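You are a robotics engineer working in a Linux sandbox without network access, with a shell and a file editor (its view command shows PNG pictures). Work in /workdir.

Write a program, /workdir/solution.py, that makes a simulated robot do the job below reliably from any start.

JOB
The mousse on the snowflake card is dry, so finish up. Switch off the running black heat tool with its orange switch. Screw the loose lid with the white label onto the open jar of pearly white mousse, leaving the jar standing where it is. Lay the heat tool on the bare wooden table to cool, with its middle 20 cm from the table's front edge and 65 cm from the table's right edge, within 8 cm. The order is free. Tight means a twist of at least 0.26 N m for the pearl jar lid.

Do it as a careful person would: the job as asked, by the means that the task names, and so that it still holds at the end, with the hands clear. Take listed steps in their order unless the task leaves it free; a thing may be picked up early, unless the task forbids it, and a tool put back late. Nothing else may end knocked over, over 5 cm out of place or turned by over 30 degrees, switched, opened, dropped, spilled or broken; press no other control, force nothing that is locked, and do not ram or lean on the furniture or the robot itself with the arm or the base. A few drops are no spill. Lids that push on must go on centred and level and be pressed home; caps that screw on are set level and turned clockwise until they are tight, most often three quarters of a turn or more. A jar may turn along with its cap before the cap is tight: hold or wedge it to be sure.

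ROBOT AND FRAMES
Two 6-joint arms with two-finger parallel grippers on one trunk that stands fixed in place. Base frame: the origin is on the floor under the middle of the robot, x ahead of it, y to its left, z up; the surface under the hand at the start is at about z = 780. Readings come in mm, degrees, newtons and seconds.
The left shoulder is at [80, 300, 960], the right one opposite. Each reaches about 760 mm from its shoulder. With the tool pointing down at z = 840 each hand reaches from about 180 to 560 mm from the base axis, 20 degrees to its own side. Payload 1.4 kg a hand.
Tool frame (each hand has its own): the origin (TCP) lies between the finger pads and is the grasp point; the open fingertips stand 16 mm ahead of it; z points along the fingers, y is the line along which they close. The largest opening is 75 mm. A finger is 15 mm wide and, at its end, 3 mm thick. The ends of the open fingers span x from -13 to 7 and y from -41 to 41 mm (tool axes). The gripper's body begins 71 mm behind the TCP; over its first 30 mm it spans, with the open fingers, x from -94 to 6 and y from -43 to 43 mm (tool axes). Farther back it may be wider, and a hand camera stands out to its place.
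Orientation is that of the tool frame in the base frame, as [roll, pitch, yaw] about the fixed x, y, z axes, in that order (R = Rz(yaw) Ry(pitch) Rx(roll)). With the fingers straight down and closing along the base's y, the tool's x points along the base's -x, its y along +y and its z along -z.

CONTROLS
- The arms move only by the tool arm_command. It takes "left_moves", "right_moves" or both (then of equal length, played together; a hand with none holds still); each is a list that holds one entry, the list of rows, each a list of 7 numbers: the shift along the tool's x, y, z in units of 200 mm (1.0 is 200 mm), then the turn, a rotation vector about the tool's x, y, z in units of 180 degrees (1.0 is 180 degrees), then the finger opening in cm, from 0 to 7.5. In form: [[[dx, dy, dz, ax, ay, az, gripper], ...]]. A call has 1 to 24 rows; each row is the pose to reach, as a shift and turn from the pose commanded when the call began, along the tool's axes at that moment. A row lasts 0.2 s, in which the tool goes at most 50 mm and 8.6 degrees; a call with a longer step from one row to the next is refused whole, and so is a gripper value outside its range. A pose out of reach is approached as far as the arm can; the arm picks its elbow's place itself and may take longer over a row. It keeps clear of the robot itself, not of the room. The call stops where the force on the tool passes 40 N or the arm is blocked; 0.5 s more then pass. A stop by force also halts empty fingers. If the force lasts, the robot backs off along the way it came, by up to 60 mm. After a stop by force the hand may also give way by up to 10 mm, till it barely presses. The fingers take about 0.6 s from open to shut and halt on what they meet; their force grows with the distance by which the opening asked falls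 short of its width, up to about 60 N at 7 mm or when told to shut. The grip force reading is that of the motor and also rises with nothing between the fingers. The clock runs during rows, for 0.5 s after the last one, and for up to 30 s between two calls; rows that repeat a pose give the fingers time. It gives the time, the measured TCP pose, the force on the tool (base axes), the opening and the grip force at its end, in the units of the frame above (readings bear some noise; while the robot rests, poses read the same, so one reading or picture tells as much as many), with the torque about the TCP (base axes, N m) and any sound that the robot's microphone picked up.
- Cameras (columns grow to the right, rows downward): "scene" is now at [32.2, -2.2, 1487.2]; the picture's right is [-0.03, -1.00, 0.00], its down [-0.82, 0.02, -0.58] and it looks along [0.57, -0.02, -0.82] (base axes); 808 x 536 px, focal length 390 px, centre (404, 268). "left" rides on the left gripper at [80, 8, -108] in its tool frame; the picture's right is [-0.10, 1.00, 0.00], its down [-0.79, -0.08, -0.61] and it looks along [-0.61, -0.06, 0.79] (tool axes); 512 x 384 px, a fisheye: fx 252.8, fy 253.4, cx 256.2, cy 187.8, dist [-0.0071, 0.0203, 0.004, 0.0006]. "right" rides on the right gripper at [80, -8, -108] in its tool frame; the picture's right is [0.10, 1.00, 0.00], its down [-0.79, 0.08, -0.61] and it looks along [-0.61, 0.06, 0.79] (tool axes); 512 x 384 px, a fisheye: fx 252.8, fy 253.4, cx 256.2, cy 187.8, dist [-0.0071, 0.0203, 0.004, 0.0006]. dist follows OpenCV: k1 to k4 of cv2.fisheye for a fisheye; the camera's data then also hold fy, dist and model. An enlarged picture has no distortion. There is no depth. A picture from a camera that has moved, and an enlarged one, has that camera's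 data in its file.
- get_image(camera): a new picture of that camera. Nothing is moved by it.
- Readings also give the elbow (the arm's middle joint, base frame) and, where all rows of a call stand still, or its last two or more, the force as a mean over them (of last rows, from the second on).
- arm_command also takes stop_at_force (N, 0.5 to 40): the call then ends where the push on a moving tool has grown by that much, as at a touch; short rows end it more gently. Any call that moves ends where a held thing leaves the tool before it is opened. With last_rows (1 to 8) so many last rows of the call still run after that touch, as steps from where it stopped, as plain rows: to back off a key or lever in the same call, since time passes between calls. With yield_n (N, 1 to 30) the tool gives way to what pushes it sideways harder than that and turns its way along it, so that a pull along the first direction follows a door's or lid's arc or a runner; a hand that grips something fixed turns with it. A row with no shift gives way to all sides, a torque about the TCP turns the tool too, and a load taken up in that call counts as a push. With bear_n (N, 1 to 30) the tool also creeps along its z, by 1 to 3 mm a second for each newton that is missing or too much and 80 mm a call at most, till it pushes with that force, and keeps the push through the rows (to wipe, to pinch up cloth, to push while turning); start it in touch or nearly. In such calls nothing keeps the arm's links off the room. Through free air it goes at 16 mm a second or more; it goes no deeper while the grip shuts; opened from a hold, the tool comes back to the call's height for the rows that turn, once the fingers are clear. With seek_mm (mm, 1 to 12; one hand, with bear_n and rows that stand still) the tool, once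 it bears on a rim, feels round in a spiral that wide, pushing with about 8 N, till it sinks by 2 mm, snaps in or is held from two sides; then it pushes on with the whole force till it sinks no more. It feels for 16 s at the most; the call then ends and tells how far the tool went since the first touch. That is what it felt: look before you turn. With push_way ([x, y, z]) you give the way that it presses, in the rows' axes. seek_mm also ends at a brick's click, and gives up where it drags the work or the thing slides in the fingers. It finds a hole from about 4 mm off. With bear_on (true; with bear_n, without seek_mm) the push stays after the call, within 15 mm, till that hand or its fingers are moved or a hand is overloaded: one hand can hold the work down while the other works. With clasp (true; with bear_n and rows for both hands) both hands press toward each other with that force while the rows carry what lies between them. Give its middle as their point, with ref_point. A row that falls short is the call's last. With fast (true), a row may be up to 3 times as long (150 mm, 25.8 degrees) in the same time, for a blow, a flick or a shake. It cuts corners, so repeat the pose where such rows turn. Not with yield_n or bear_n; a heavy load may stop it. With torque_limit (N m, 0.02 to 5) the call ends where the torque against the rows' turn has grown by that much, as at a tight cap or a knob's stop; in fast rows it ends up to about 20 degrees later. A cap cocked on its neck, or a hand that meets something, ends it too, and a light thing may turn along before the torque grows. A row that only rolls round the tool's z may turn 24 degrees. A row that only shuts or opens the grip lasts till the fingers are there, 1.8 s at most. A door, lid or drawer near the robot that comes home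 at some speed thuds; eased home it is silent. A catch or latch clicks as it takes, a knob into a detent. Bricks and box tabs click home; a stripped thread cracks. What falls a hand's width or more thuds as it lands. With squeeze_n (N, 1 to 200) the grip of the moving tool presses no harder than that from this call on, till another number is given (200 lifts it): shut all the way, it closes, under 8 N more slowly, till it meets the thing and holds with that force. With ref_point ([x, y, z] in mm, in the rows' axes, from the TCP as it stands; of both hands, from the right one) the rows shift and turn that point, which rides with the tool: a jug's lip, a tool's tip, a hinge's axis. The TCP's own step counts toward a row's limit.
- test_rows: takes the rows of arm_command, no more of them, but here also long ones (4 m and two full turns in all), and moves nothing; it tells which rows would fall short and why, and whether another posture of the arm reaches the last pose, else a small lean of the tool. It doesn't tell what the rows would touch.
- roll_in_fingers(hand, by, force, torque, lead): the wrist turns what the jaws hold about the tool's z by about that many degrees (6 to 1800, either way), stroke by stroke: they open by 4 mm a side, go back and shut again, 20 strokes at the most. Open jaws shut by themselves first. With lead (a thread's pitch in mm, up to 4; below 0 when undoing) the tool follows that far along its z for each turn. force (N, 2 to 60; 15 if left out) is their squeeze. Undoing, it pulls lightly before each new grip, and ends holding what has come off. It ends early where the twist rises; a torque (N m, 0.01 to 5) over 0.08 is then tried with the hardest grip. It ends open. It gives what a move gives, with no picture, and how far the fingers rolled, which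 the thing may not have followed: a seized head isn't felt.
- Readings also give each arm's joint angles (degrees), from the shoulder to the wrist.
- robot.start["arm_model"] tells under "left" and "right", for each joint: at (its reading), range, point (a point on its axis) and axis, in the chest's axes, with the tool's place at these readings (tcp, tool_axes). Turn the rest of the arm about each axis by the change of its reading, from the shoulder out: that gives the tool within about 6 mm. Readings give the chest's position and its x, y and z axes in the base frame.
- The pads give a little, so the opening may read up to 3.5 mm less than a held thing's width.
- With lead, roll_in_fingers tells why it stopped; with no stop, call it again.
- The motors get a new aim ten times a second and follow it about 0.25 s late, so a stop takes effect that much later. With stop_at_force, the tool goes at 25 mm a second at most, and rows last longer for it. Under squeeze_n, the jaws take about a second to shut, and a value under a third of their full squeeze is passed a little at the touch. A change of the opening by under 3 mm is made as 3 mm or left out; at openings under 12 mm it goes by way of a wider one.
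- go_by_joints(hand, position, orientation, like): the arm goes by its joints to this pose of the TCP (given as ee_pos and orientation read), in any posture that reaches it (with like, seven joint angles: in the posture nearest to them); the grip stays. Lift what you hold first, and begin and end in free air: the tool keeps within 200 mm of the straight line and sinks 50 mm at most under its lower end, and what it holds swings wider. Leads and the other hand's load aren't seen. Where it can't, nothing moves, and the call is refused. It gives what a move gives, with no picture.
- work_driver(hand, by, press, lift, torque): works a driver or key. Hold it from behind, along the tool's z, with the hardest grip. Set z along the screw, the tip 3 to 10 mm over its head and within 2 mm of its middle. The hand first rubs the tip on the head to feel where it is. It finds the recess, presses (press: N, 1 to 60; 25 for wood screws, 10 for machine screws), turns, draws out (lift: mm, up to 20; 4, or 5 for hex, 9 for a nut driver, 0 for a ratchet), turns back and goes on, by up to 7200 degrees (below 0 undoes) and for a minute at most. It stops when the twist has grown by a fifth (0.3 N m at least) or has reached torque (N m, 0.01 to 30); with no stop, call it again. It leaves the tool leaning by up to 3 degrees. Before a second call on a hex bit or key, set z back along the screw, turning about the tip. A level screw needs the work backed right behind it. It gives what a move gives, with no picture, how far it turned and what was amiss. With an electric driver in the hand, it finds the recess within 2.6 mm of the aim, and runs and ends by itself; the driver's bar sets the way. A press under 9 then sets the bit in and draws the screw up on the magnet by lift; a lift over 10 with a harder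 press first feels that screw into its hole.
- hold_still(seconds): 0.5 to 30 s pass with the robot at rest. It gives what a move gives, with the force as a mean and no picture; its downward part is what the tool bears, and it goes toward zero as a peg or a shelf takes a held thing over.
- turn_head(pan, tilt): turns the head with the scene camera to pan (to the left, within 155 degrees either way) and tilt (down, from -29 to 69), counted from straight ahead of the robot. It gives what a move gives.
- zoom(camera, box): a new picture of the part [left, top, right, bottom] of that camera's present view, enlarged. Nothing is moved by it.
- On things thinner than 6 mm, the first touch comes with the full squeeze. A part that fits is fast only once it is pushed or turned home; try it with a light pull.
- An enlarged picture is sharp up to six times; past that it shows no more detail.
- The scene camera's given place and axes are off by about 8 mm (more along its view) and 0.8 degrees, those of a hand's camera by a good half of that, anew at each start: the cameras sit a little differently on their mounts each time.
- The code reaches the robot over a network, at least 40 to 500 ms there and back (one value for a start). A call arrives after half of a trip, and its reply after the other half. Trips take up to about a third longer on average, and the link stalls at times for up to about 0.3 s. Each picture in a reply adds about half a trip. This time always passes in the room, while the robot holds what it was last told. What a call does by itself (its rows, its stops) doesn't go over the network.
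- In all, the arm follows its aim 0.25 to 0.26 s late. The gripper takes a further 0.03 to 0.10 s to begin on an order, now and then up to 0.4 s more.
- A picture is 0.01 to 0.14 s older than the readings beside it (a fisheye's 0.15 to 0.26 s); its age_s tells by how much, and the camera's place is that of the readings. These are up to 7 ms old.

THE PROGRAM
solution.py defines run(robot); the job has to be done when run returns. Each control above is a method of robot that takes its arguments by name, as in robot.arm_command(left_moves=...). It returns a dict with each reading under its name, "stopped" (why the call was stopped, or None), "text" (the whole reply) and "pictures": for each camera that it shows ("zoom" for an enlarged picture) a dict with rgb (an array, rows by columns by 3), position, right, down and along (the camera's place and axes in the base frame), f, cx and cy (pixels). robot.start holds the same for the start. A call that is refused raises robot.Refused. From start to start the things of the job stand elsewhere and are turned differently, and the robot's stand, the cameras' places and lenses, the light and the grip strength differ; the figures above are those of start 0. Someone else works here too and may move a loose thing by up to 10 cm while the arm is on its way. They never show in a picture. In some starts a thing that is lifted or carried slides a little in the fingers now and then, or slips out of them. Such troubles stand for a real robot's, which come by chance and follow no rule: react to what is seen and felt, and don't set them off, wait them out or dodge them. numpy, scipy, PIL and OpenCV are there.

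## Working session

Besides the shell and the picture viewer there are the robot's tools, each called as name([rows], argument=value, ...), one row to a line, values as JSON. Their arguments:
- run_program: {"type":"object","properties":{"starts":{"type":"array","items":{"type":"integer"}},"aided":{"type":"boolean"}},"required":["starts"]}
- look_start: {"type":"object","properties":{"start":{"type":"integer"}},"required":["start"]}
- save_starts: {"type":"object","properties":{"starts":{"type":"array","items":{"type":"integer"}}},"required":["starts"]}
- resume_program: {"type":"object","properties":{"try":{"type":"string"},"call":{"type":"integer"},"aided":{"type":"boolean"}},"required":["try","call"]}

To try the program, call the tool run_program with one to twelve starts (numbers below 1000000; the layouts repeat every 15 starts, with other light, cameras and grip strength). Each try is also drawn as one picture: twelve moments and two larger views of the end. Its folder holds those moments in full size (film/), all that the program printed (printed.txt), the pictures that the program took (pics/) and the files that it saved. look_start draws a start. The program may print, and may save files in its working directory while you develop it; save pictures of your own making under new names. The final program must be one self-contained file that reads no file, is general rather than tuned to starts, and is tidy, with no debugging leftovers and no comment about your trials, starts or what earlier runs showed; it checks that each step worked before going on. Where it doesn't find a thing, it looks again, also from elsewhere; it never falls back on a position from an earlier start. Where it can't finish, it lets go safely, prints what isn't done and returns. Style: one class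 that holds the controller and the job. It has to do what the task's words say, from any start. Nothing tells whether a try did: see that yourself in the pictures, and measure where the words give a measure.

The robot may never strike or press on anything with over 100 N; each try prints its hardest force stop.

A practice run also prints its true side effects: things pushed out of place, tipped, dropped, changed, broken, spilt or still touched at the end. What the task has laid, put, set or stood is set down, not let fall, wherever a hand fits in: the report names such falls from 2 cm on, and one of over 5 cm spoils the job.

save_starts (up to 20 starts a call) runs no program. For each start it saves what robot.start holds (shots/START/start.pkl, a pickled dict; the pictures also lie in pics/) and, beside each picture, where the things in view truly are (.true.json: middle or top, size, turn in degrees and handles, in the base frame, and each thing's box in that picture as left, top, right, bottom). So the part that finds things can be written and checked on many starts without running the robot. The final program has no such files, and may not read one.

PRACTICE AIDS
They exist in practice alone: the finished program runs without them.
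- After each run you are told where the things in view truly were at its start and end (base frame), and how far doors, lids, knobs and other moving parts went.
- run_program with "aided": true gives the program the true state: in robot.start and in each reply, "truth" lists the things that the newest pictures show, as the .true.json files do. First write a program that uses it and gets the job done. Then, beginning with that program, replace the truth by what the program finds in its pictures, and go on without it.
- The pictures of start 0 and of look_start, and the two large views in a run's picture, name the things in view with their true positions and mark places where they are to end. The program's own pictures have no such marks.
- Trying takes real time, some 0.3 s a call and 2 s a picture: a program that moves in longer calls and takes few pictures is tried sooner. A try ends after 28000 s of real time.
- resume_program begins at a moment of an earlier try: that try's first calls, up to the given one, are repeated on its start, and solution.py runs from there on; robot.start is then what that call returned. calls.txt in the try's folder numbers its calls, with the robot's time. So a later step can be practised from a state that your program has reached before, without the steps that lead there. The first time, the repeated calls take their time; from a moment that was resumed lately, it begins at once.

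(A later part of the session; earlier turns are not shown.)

run_program(starts=[1,3,5,7,9,12])

```text
start 1: the program ran to its end; ended at 206 s after 193 calls; force stops 0; side effects: none; picture: runs/050_start1/film.png
truly, at the start (base frame, mm): heat tool switch middle [567.0, -103.0, 841.0], turned to 14.0 degrees (shut 0.0, open 14.0); pearl mousse jar middle [340.0, -40.0, 795.0], turned 12.0 degrees; heat tool middle [591.0, -78.0, 813.0], turned 45.0 degrees; craft table middle [652.0, 0.0, 390.0], turned -90.0 degrees; pearl jar lid middle [390.0, 160.0, 787.0], turned -90.0 degrees; craft spatula middle [350.0, 404.0, 786.0], turned -90.0 degrees; plain teal card middle [545.0, 385.0, 780.0], its own corners [[486.0, 451.0, 780.0], [496.0, 311.0, 780.0], [604.0, 319.0, 780.0], [594.0, 459.0, 780.0]], 100% lying open; heat tool cord middle [605.0, -409.0, 788.0]; right tape strip middle [633.0, -132.0, 789.0], turned -90.0 degrees; white card middle [680.0, 390.0, 780.0], its own corners [[632.0, 464.0, 780.0], [620.0, 325.0, 780.0], [728.0, 316.0, 780.0], [740.0, 455.0, 780.0]], 100% lying open; wire stand middle [632.0, -102.0, 813.0], turned to 0.0 degrees (shut 0.0, open 65.0); snowflake stencil middle [627.0, -57.0, 787.0], turned -84.0 degrees; left tape strip middle [593.0, 4.0, 789.0], turned -90.0 degrees; heat tool plug middle [630.0, -575.0, 828.0], turned -90.0 degrees; teal snowflake card middle [662.0, 46.0, 787.0], its own corners [[575.0, 62.0, 787.0], [668.0, -43.0, 788.0], [748.0, 29.0, 787.0], [656.0, 134.0, 787.0]], 100% lying open; far tape strip middle [713.0, -35.0, 789.0], turned -90.0 degrees
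truly, at the end (base frame, mm): heat tool switch middle [567.0, -103.0, 841.0], turned to 14.0 degrees (shut 0.0, open 14.0); pearl mousse jar middle [345.0, -53.0, 795.0], turned -3.0 degrees; heat tool middle [591.0, -78.0, 813.0], turned 45.0 degrees; craft table middle [652.0, 0.0, 390.0], turned -90.0 degrees; craft spatula middle [350.0, 404.0, 786.0], turned -90.0 degrees; plain teal card middle [545.0, 385.0, 780.0], its own corners [[486.0, 451.0, 780.0], [496.0, 311.0, 780.0], [604.0, 319.0, 780.0], [594.0, 459.0, 780.0]], 100% lying open; heat tool cord middle [605.0, -409.0, 788.0]; pearl jar lid middle [345.0, -53.0, 806.0], turned -22.0 degrees; heat tool plug middle [630.0, -575.0, 828.0], turned -90.0 degrees; white card middle [680.0, 390.0, 780.0], its own corners [[632.0, 464.0, 780.0], [620.0, 325.0, 780.0], [728.0, 316.0, 780.0], [740.0, 455.0, 780.0]], 100% lying open
truly, parts that move: heat tool switch turns from 0 (shut) to 14 (open) degrees: 14 at the start, 14 to 14 on the way, 14 at the end; wire stand turns from 0 (shut) to 65 (open) degrees: 0 at the start, 0 to 0 on the way, 0 at the end
FAKE jar [31.9  2.5  0. ]
   grasp left [-21.2  10. ]
The result True 0.314

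start 3: the program ran to its end; ended at 291 s after 348 calls; force stops 0; side effects: none; picture: runs/050_start3/film.png
truly, at the start (base frame, mm): heat tool switch middle [617.0, -103.0, 841.0], turned to 14.0 degrees (shut 0.0, open 14.0); pearl mousse jar middle [405.0, 23.0, 795.0], turned 52.0 degrees; heat tool middle [641.0, -78.0, 813.0], turned 45.0 degrees; craft table middle [702.0, 0.0, 390.0], turned -90.0 degrees; craft spatula middle [400.0, 404.0, 786.0], turned -90.0 degrees; pearl jar lid middle [440.0, 160.0, 787.0], turned -90.0 degrees; plain teal card middle [595.0, 385.0, 780.0], its own corners [[536.0, 451.0, 780.0], [546.0, 311.0, 780.0], [654.0, 319.0, 780.0], [644.0, 459.0, 780.0]], 100% lying open; heat tool cord middle [655.0, -409.0, 788.0]; right tape strip middle [683.0, -132.0, 789.0], turned -90.0 degrees; wire stand middle [682.0, -102.0, 813.0], turned to 0.0 degrees (shut 0.0, open 65.0); white card middle [730.0, 390.0, 780.0], its own corners [[682.0, 464.0, 780.0], [670.0, 325.0, 780.0], [778.0, 316.0, 780.0], [790.0, 455.0, 780.0]], 100% lying open; snowflake stencil middle [677.0, -57.0, 787.0], turned -84.0 degrees; left tape strip middle [643.0, 4.0, 789.0], turned -90.0 degrees; heat tool plug middle [680.0, -575.0, 828.0], turned -90.0 degrees; teal snowflake card middle [712.0, 46.0, 787.0], its own corners [[625.0, 62.0, 787.0], [718.0, -43.0, 788.0], [798.0, 29.0, 787.0], [706.0, 134.0, 787.0]], 100% lying open
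truly, at the end (base frame, mm): heat tool switch middle [617.0, -103.0, 841.0], turned to 14.0 degrees (shut 0.0, open 14.0); pearl mousse jar middle [410.0, 35.0, 795.0], turned -25.0 degrees; heat tool middle [641.0, -78.0, 813.0], turned 45.0 degrees; craft table middle [702.0, 0.0, 390.0], turned -90.0 degrees; craft spatula middle [400.0, 404.0, 786.0], turned -90.0 degrees; plain teal card middle [595.0, 385.0, 780.0], its own corners [[536.0, 451.0, 780.0], [546.0, 311.0, 780.0], [654.0, 319.0, 780.0], [644.0, 459.0, 780.0]], 100% lying open; pearl jar lid middle [410.0, 35.0, 806.0], turned -100.0 degrees; heat tool cord middle [655.0, -409.0, 788.0]
truly, parts that move: heat tool switch turns from 0 (shut) to 14 (open) degrees: 14 at the start, 14 to 14 on the way, 14 at the end; wire stand turns from 0 (shut) to 65 (open) degrees: 0 at the start, 0 to 0 on the way, 0 at the end
FAKE jar [-42.   59.1   0. ]
   grasp left [-20.5  10. ]
The result True 0.292

start 5: the program ran to its end; ended at 228 s after 191 calls; force stops 0; side effects: none; picture: runs/050_start5/film.png
truly, at the start (base frame, mm): heat tool switch middle [517.0, -103.0, 841.0], turned to 14.0 degrees (shut 0.0, open 14.0); pearl mousse jar middle [348.0, 41.0, 795.0], turned -45.0 degrees; heat tool middle [541.0, -78.0, 813.0], turned 45.0 degrees; craft table middle [602.0, 0.0, 390.0], turned -90.0 degrees; plain teal card middle [495.0, 385.0, 780.0], its own corners [[436.0, 451.0, 780.0], [446.0, 311.0, 780.0], [554.0, 319.0, 780.0], [544.0, 459.0, 780.0]], 100% lying open; pearl jar lid middle [340.0, 160.0, 787.0], turned -90.0 degrees; craft spatula middle [300.0, 404.0, 786.0], turned -90.0 degrees; heat tool cord middle [555.0, -409.0, 788.0]; right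 tape strip middle [583.0, -132.0, 789.0], turned -90.0 degrees; white card middle [630.0, 390.0, 780.0], its own corners [[582.0, 464.0, 780.0], [570.0, 325.0, 780.0], [678.0, 316.0, 780.0], [690.0, 455.0, 780.0]], 100% lying open; wire stand middle [582.0, -102.0, 813.0], turned to 0.0 degrees (shut 0.0, open 65.0); snowflake stencil middle [577.0, -57.0, 787.0], turned -84.0 degrees; heat tool plug middle [580.0, -575.0, 828.0], turned -90.0 degrees; left tape strip middle [543.0, 4.0, 789.0], turned -90.0 degrees; teal snowflake card middle [612.0, 46.0, 787.0], its own corners [[525.0, 62.0, 787.0], [618.0, -43.0, 788.0], [698.0, 29.0, 787.0], [606.0, 134.0, 787.0]], 100% lying open; brown gift tag middle [750.0, 370.0, 781.0], turned -82.0 degrees
truly, at the end (base frame, mm): heat tool switch middle [517.0, -103.0, 841.0], turned to 14.0 degrees (shut 0.0, open 14.0); pearl mousse jar middle [351.0, 42.0, 795.0], turned -53.0 degrees; heat tool middle [541.0, -78.0, 813.0], turned 45.0 degrees; craft table middle [602.0, 0.0, 390.0], turned -90.0 degrees; craft spatula middle [300.0, 404.0, 786.0], turned -90.0 degrees; plain teal card middle [495.0, 385.0, 780.0], its own corners [[436.0, 451.0, 780.0], [446.0, 311.0, 780.0], [554.0, 319.0, 780.0], [544.0, 459.0, 780.0]], 100% lying open; heat tool cord middle [555.0, -409.0, 788.0]; heat tool plug middle [580.0, -575.0, 828.0], turned -90.0 degrees; pearl jar lid middle [351.0, 42.0, 806.0], turned -25.0 degrees; white card middle [630.0, 390.0, 780.0], its own corners [[582.0, 464.0, 780.0], [570.0, 325.0, 780.0], [678.0, 316.0, 780.0], [690.0, 455.0, 780.0]], 100% lying open; cotton rag middle [545.0, 696.0, 781.0], its own corners [[427.0, 809.0, 781.0], [428.0, 593.0, 781.0], [647.0, 592.0, 781.0], [647.0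, 807.0, 782.0]], 100% lying open; right tape strip middle [583.0, -132.0, 789.0], turned -90.0 degrees; wire stand middle [582.0, -102.0, 813.0], turned to 0.0 degrees (shut 0.0, open 65.0)
truly, parts that move: heat tool switch turns from 0 (shut) to 14 (open) degrees: 14 at the start, 14 to 14 on the way, 14 at the end; wire stand turns from 0 (shut) to 65 (open) degrees: 0 at the start, 0 to 0 on the way, 0 at the end
FAKE jar [-28.7 -31.3   0. ]
   grasp left [-27.8  10. ]
The result True 0.299

start 7: the program ran to its end; ended at 233 s after 233 calls; force stops 0; side effects: none; picture: runs/050_start7/film.png
truly, at the start (base frame, mm): heat tool switch middle [617.0, -103.0, 841.0], turned to 14.0 degrees (shut 0.0, open 14.0); pearl mousse jar middle [432.0, 69.0, 795.0], turned 82.0 degrees; heat tool middle [641.0, -78.0, 813.0], turned 45.0 degrees; craft table middle [702.0, 0.0, 390.0], turned -90.0 degrees; craft spatula middle [400.0, 404.0, 786.0], turned -90.0 degrees; pearl jar lid middle [440.0, 160.0, 787.0], turned -90.0 degrees; plain teal card middle [595.0, 385.0, 780.0], its own corners [[536.0, 451.0, 780.0], [546.0, 311.0, 780.0], [654.0, 319.0, 780.0], [644.0, 459.0, 780.0]], 100% lying open; heat tool cord middle [655.0, -409.0, 788.0]; right tape strip middle [683.0, -132.0, 789.0], turned -90.0 degrees; wire stand middle [682.0, -102.0, 813.0], turned to 0.0 degrees (shut 0.0, open 65.0); white card middle [730.0, 390.0, 780.0], its own corners [[682.0, 464.0, 780.0], [670.0, 325.0, 780.0], [778.0, 316.0, 780.0], [790.0, 455.0, 780.0]], 100% lying open; snowflake stencil middle [677.0, -57.0, 787.0], turned -84.0 degrees; left tape strip middle [643.0, 4.0, 789.0], turned -90.0 degrees; heat tool plug middle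 [680.0, -575.0, 828.0], turned -90.0 degrees; teal snowflake card middle [712.0, 46.0, 787.0], its own corners [[625.0, 62.0, 787.0], [718.0, -43.0, 788.0], [798.0, 29.0, 787.0], [706.0, 134.0, 787.0]], 100% lying open
truly, at the end (base frame, mm): heat tool switch middle [617.0, -103.0, 841.0], turned to 14.0 degrees (shut 0.0, open 14.0); pearl mousse jar middle [450.0, 72.0, 795.0], turned 64.0 degrees; heat tool middle [641.0, -78.0, 813.0], turned 45.0 degrees; craft table middle [702.0, 0.0, 390.0], turned -90.0 degrees; craft spatula middle [400.0, 404.0, 786.0], turned -90.0 degrees; plain teal card middle [595.0, 385.0, 780.0], its own corners [[536.0, 451.0, 780.0], [546.0, 311.0, 780.0], [654.0, 319.0, 780.0], [644.0, 459.0, 780.0]], 100% lying open; pearl jar lid middle [450.0, 72.0, 806.0], turned -4.0 degrees; heat tool cord middle [655.0, -409.0, 788.0]
truly, parts that move: heat tool switch turns from 0 (shut) to 14 (open) degrees: 14 at the start, 14 to 14 on the way, 14 at the end; wire stand turns from 0 (shut) to 65 (open) degrees: 0 at the start, 0 to 0 on the way, 0 at the end
FAKE jar [74.2 21.5  0. ]
   grasp left [71. 10.]
Trouble: the hand's camera doesn't show the jar's mouth
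   grasp left [-4. 10.]
The result True 0.3

start 9: the program ran to its end; ended at 183 s after 200 calls; force stops 0; side effects: none; picture: runs/050_start9/film.png
truly, at the start (base frame, mm): heat tool switch middle [567.0, -53.0, 841.0], turned to 14.0 degrees (shut 0.0, open 14.0); pearl mousse jar middle [330.0, 51.0, 795.0], turned 143.0 degrees; heat tool middle [591.0, -28.0, 813.0], turned 45.0 degrees; craft table middle [652.0, 50.0, 390.0], turned -90.0 degrees; pearl jar lid middle [390.0, 210.0, 787.0], turned -90.0 degrees; craft spatula middle [350.0, 454.0, 786.0], turned -90.0 degrees; plain teal card middle [545.0, 435.0, 780.0], its own corners [[486.0, 501.0, 780.0], [496.0, 361.0, 780.0], [604.0, 369.0, 780.0], [594.0, 509.0, 780.0]], 100% lying open; heat tool cord middle [605.0, -359.0, 788.0]; heat tool plug middle [630.0, -525.0, 828.0], turned -90.0 degrees; left tape strip middle [593.0, 54.0, 789.0], turned -90.0 degrees; white card middle [680.0, 440.0, 780.0], its own corners [[632.0, 514.0, 780.0], [620.0, 375.0, 780.0], [728.0, 366.0, 780.0], [740.0, 505.0, 780.0]], 100% lying open; right tape strip middle [633.0, -82.0, 789.0], turned -90.0 degrees; teal snowflake card middle [662.0, 96.0, 787.0], its own corners [[575.0, 112.0, 787.0], [668.0, 7.0, 788.0], [748.0, 79.0, 787.0], [656.0, 184.0, 787.0]], 100% lying open; wire stand middle [632.0, -52.0, 813.0], turned to 0.0 degrees (shut 0.0, open 65.0); snowflake stencil middle [627.0, -7.0, 787.0], turned -84.0 degrees; glass craft mat middle [683.0, 41.0, 783.0], turned -90.0 degrees
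truly, at the end (base frame, mm): heat tool switch middle [567.0, -53.0, 841.0], turned to 14.0 degrees (shut 0.0, open 14.0); pearl mousse jar middle [334.0, 48.0, 795.0], turned 140.0 degrees; heat tool middle [591.0, -28.0, 813.0], turned 45.0 degrees; craft table middle [652.0, 50.0, 390.0], turned -90.0 degrees; craft spatula middle [350.0, 454.0, 786.0], turned -90.0 degrees; plain teal card middle [545.0, 435.0, 780.0], its own corners [[486.0, 501.0, 780.0], [496.0, 361.0, 780.0], [604.0, 369.0, 780.0], [594.0, 509.0, 780.0]], 100% lying open; heat tool cord middle [605.0, -359.0, 788.0]; pearl jar lid middle [334.0, 48.0, 806.0], turned -31.0 degrees; heat tool plug middle [630.0, -525.0, 828.0], turned -90.0 degrees; white card middle [680.0, 440.0, 780.0], its own corners [[632.0, 514.0, 780.0], [620.0, 375.0, 780.0], [728.0, 366.0, 780.0], [740.0, 505.0, 780.0]], 100% lying open
truly, parts that move: heat tool switch turns from 0 (shut) to 14 (open) degrees: 14 at the start, 14 to 14 on the way, 14 at the end; wire stand turns from 0 (shut) to 65 (open) degrees: 0 at the start, 0 to 0 on the way, 0 at the end
FAKE jar [-60.1 -19.2   0. ]
   grasp left [-14.4  10. ]
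The result True 0.308

start 12: the program ran to its end; ended at 271 s after 238 calls; force stops 0; side effects: none; picture: runs/050_start12/film.png
truly, at the start (base frame, mm): heat tool switch middle [567.0, -53.0, 841.0], turned to 14.0 degrees (shut 0.0, open 14.0); pearl mousse jar middle [306.0, 93.0, 795.0], turned -135.0 degrees; heat tool middle [591.0, -28.0, 813.0], turned 45.0 degrees; craft table middle [652.0, 50.0, 390.0], turned -90.0 degrees; pearl jar lid middle [390.0, 210.0, 787.0], turned -90.0 degrees; craft spatula middle [350.0, 454.0, 786.0], turned -90.0 degrees; plain teal card middle [545.0, 435.0, 780.0], its own corners [[486.0, 501.0, 780.0], [496.0, 361.0, 780.0], [604.0, 369.0, 780.0], [594.0, 509.0, 780.0]], 100% lying open; heat tool cord middle [605.0, -359.0, 788.0]; heat tool plug middle [630.0, -525.0, 828.0], turned -90.0 degrees; left tape strip middle [593.0, 54.0, 789.0], turned -90.0 degrees; white card middle [680.0, 440.0, 780.0], its own corners [[632.0, 514.0, 780.0], [620.0, 375.0, 780.0], [728.0, 366.0, 780.0], [740.0, 505.0, 780.0]], 100% lying open; right tape strip middle [633.0, -82.0, 789.0], turned -90.0 degrees; wire stand middle [632.0, -52.0, 813.0], turned to 0.0 degrees (shut 0.0, open 65.0); teal snowflake card middle [662.0, 96.0, 787.0], its own corners [[575.0, 112.0, 787.0], [668.0, 7.0, 788.0], [748.0, 79.0, 787.0], [656.0, 184.0, 787.0]], 100% lying open; snowflake stencil middle [627.0, -7.0, 787.0], turned -84.0 degrees; glass craft mat middle [683.0, 41.0, 783.0], turned -90.0 degrees
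truly, at the end (base frame, mm): heat tool switch middle [567.0, -53.0, 841.0], turned to 14.0 degrees (shut 0.0, open 14.0); pearl mousse jar middle [314.0, 91.0, 795.0], turned -168.0 degrees; heat tool middle [591.0, -28.0, 813.0], turned 45.0 degrees; craft table middle [652.0, 50.0, 390.0], turned -90.0 degrees; craft spatula middle [350.0, 454.0, 786.0], turned -90.0 degrees; plain teal card middle [545.0, 435.0, 780.0], its own corners [[486.0, 501.0, 780.0], [496.0, 361.0, 780.0], [604.0, 369.0, 780.0], [594.0, 509.0, 780.0]], 100% lying open; pearl jar lid middle [314.0, 91.0, 806.0], turned -38.0 degrees; heat tool cord middle [605.0, -359.0, 788.0]; heat tool plug middle [630.0, -525.0, 828.0], turned -90.0 degrees; white card middle [680.0, 440.0, 780.0], its own corners [[632.0, 514.0, 780.0], [620.0, 375.0, 780.0], [728.0, 366.0, 780.0], [740.0, 505.0, 780.0]], 100% lying open
truly, parts that move: heat tool switch turns from 0 (shut) to 14 (open) degrees: 14 at the start, 14 to 14 on the way, 14 at the end; wire stand turns from 0 (shut) to 65 (open) degrees: 0 at the start, 0 to 0 on the way, 0 at the end
FAKE jar [-7.5 53.4  0. ]
   grasp left [-15.3  10. ]
The result True 0.31
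```

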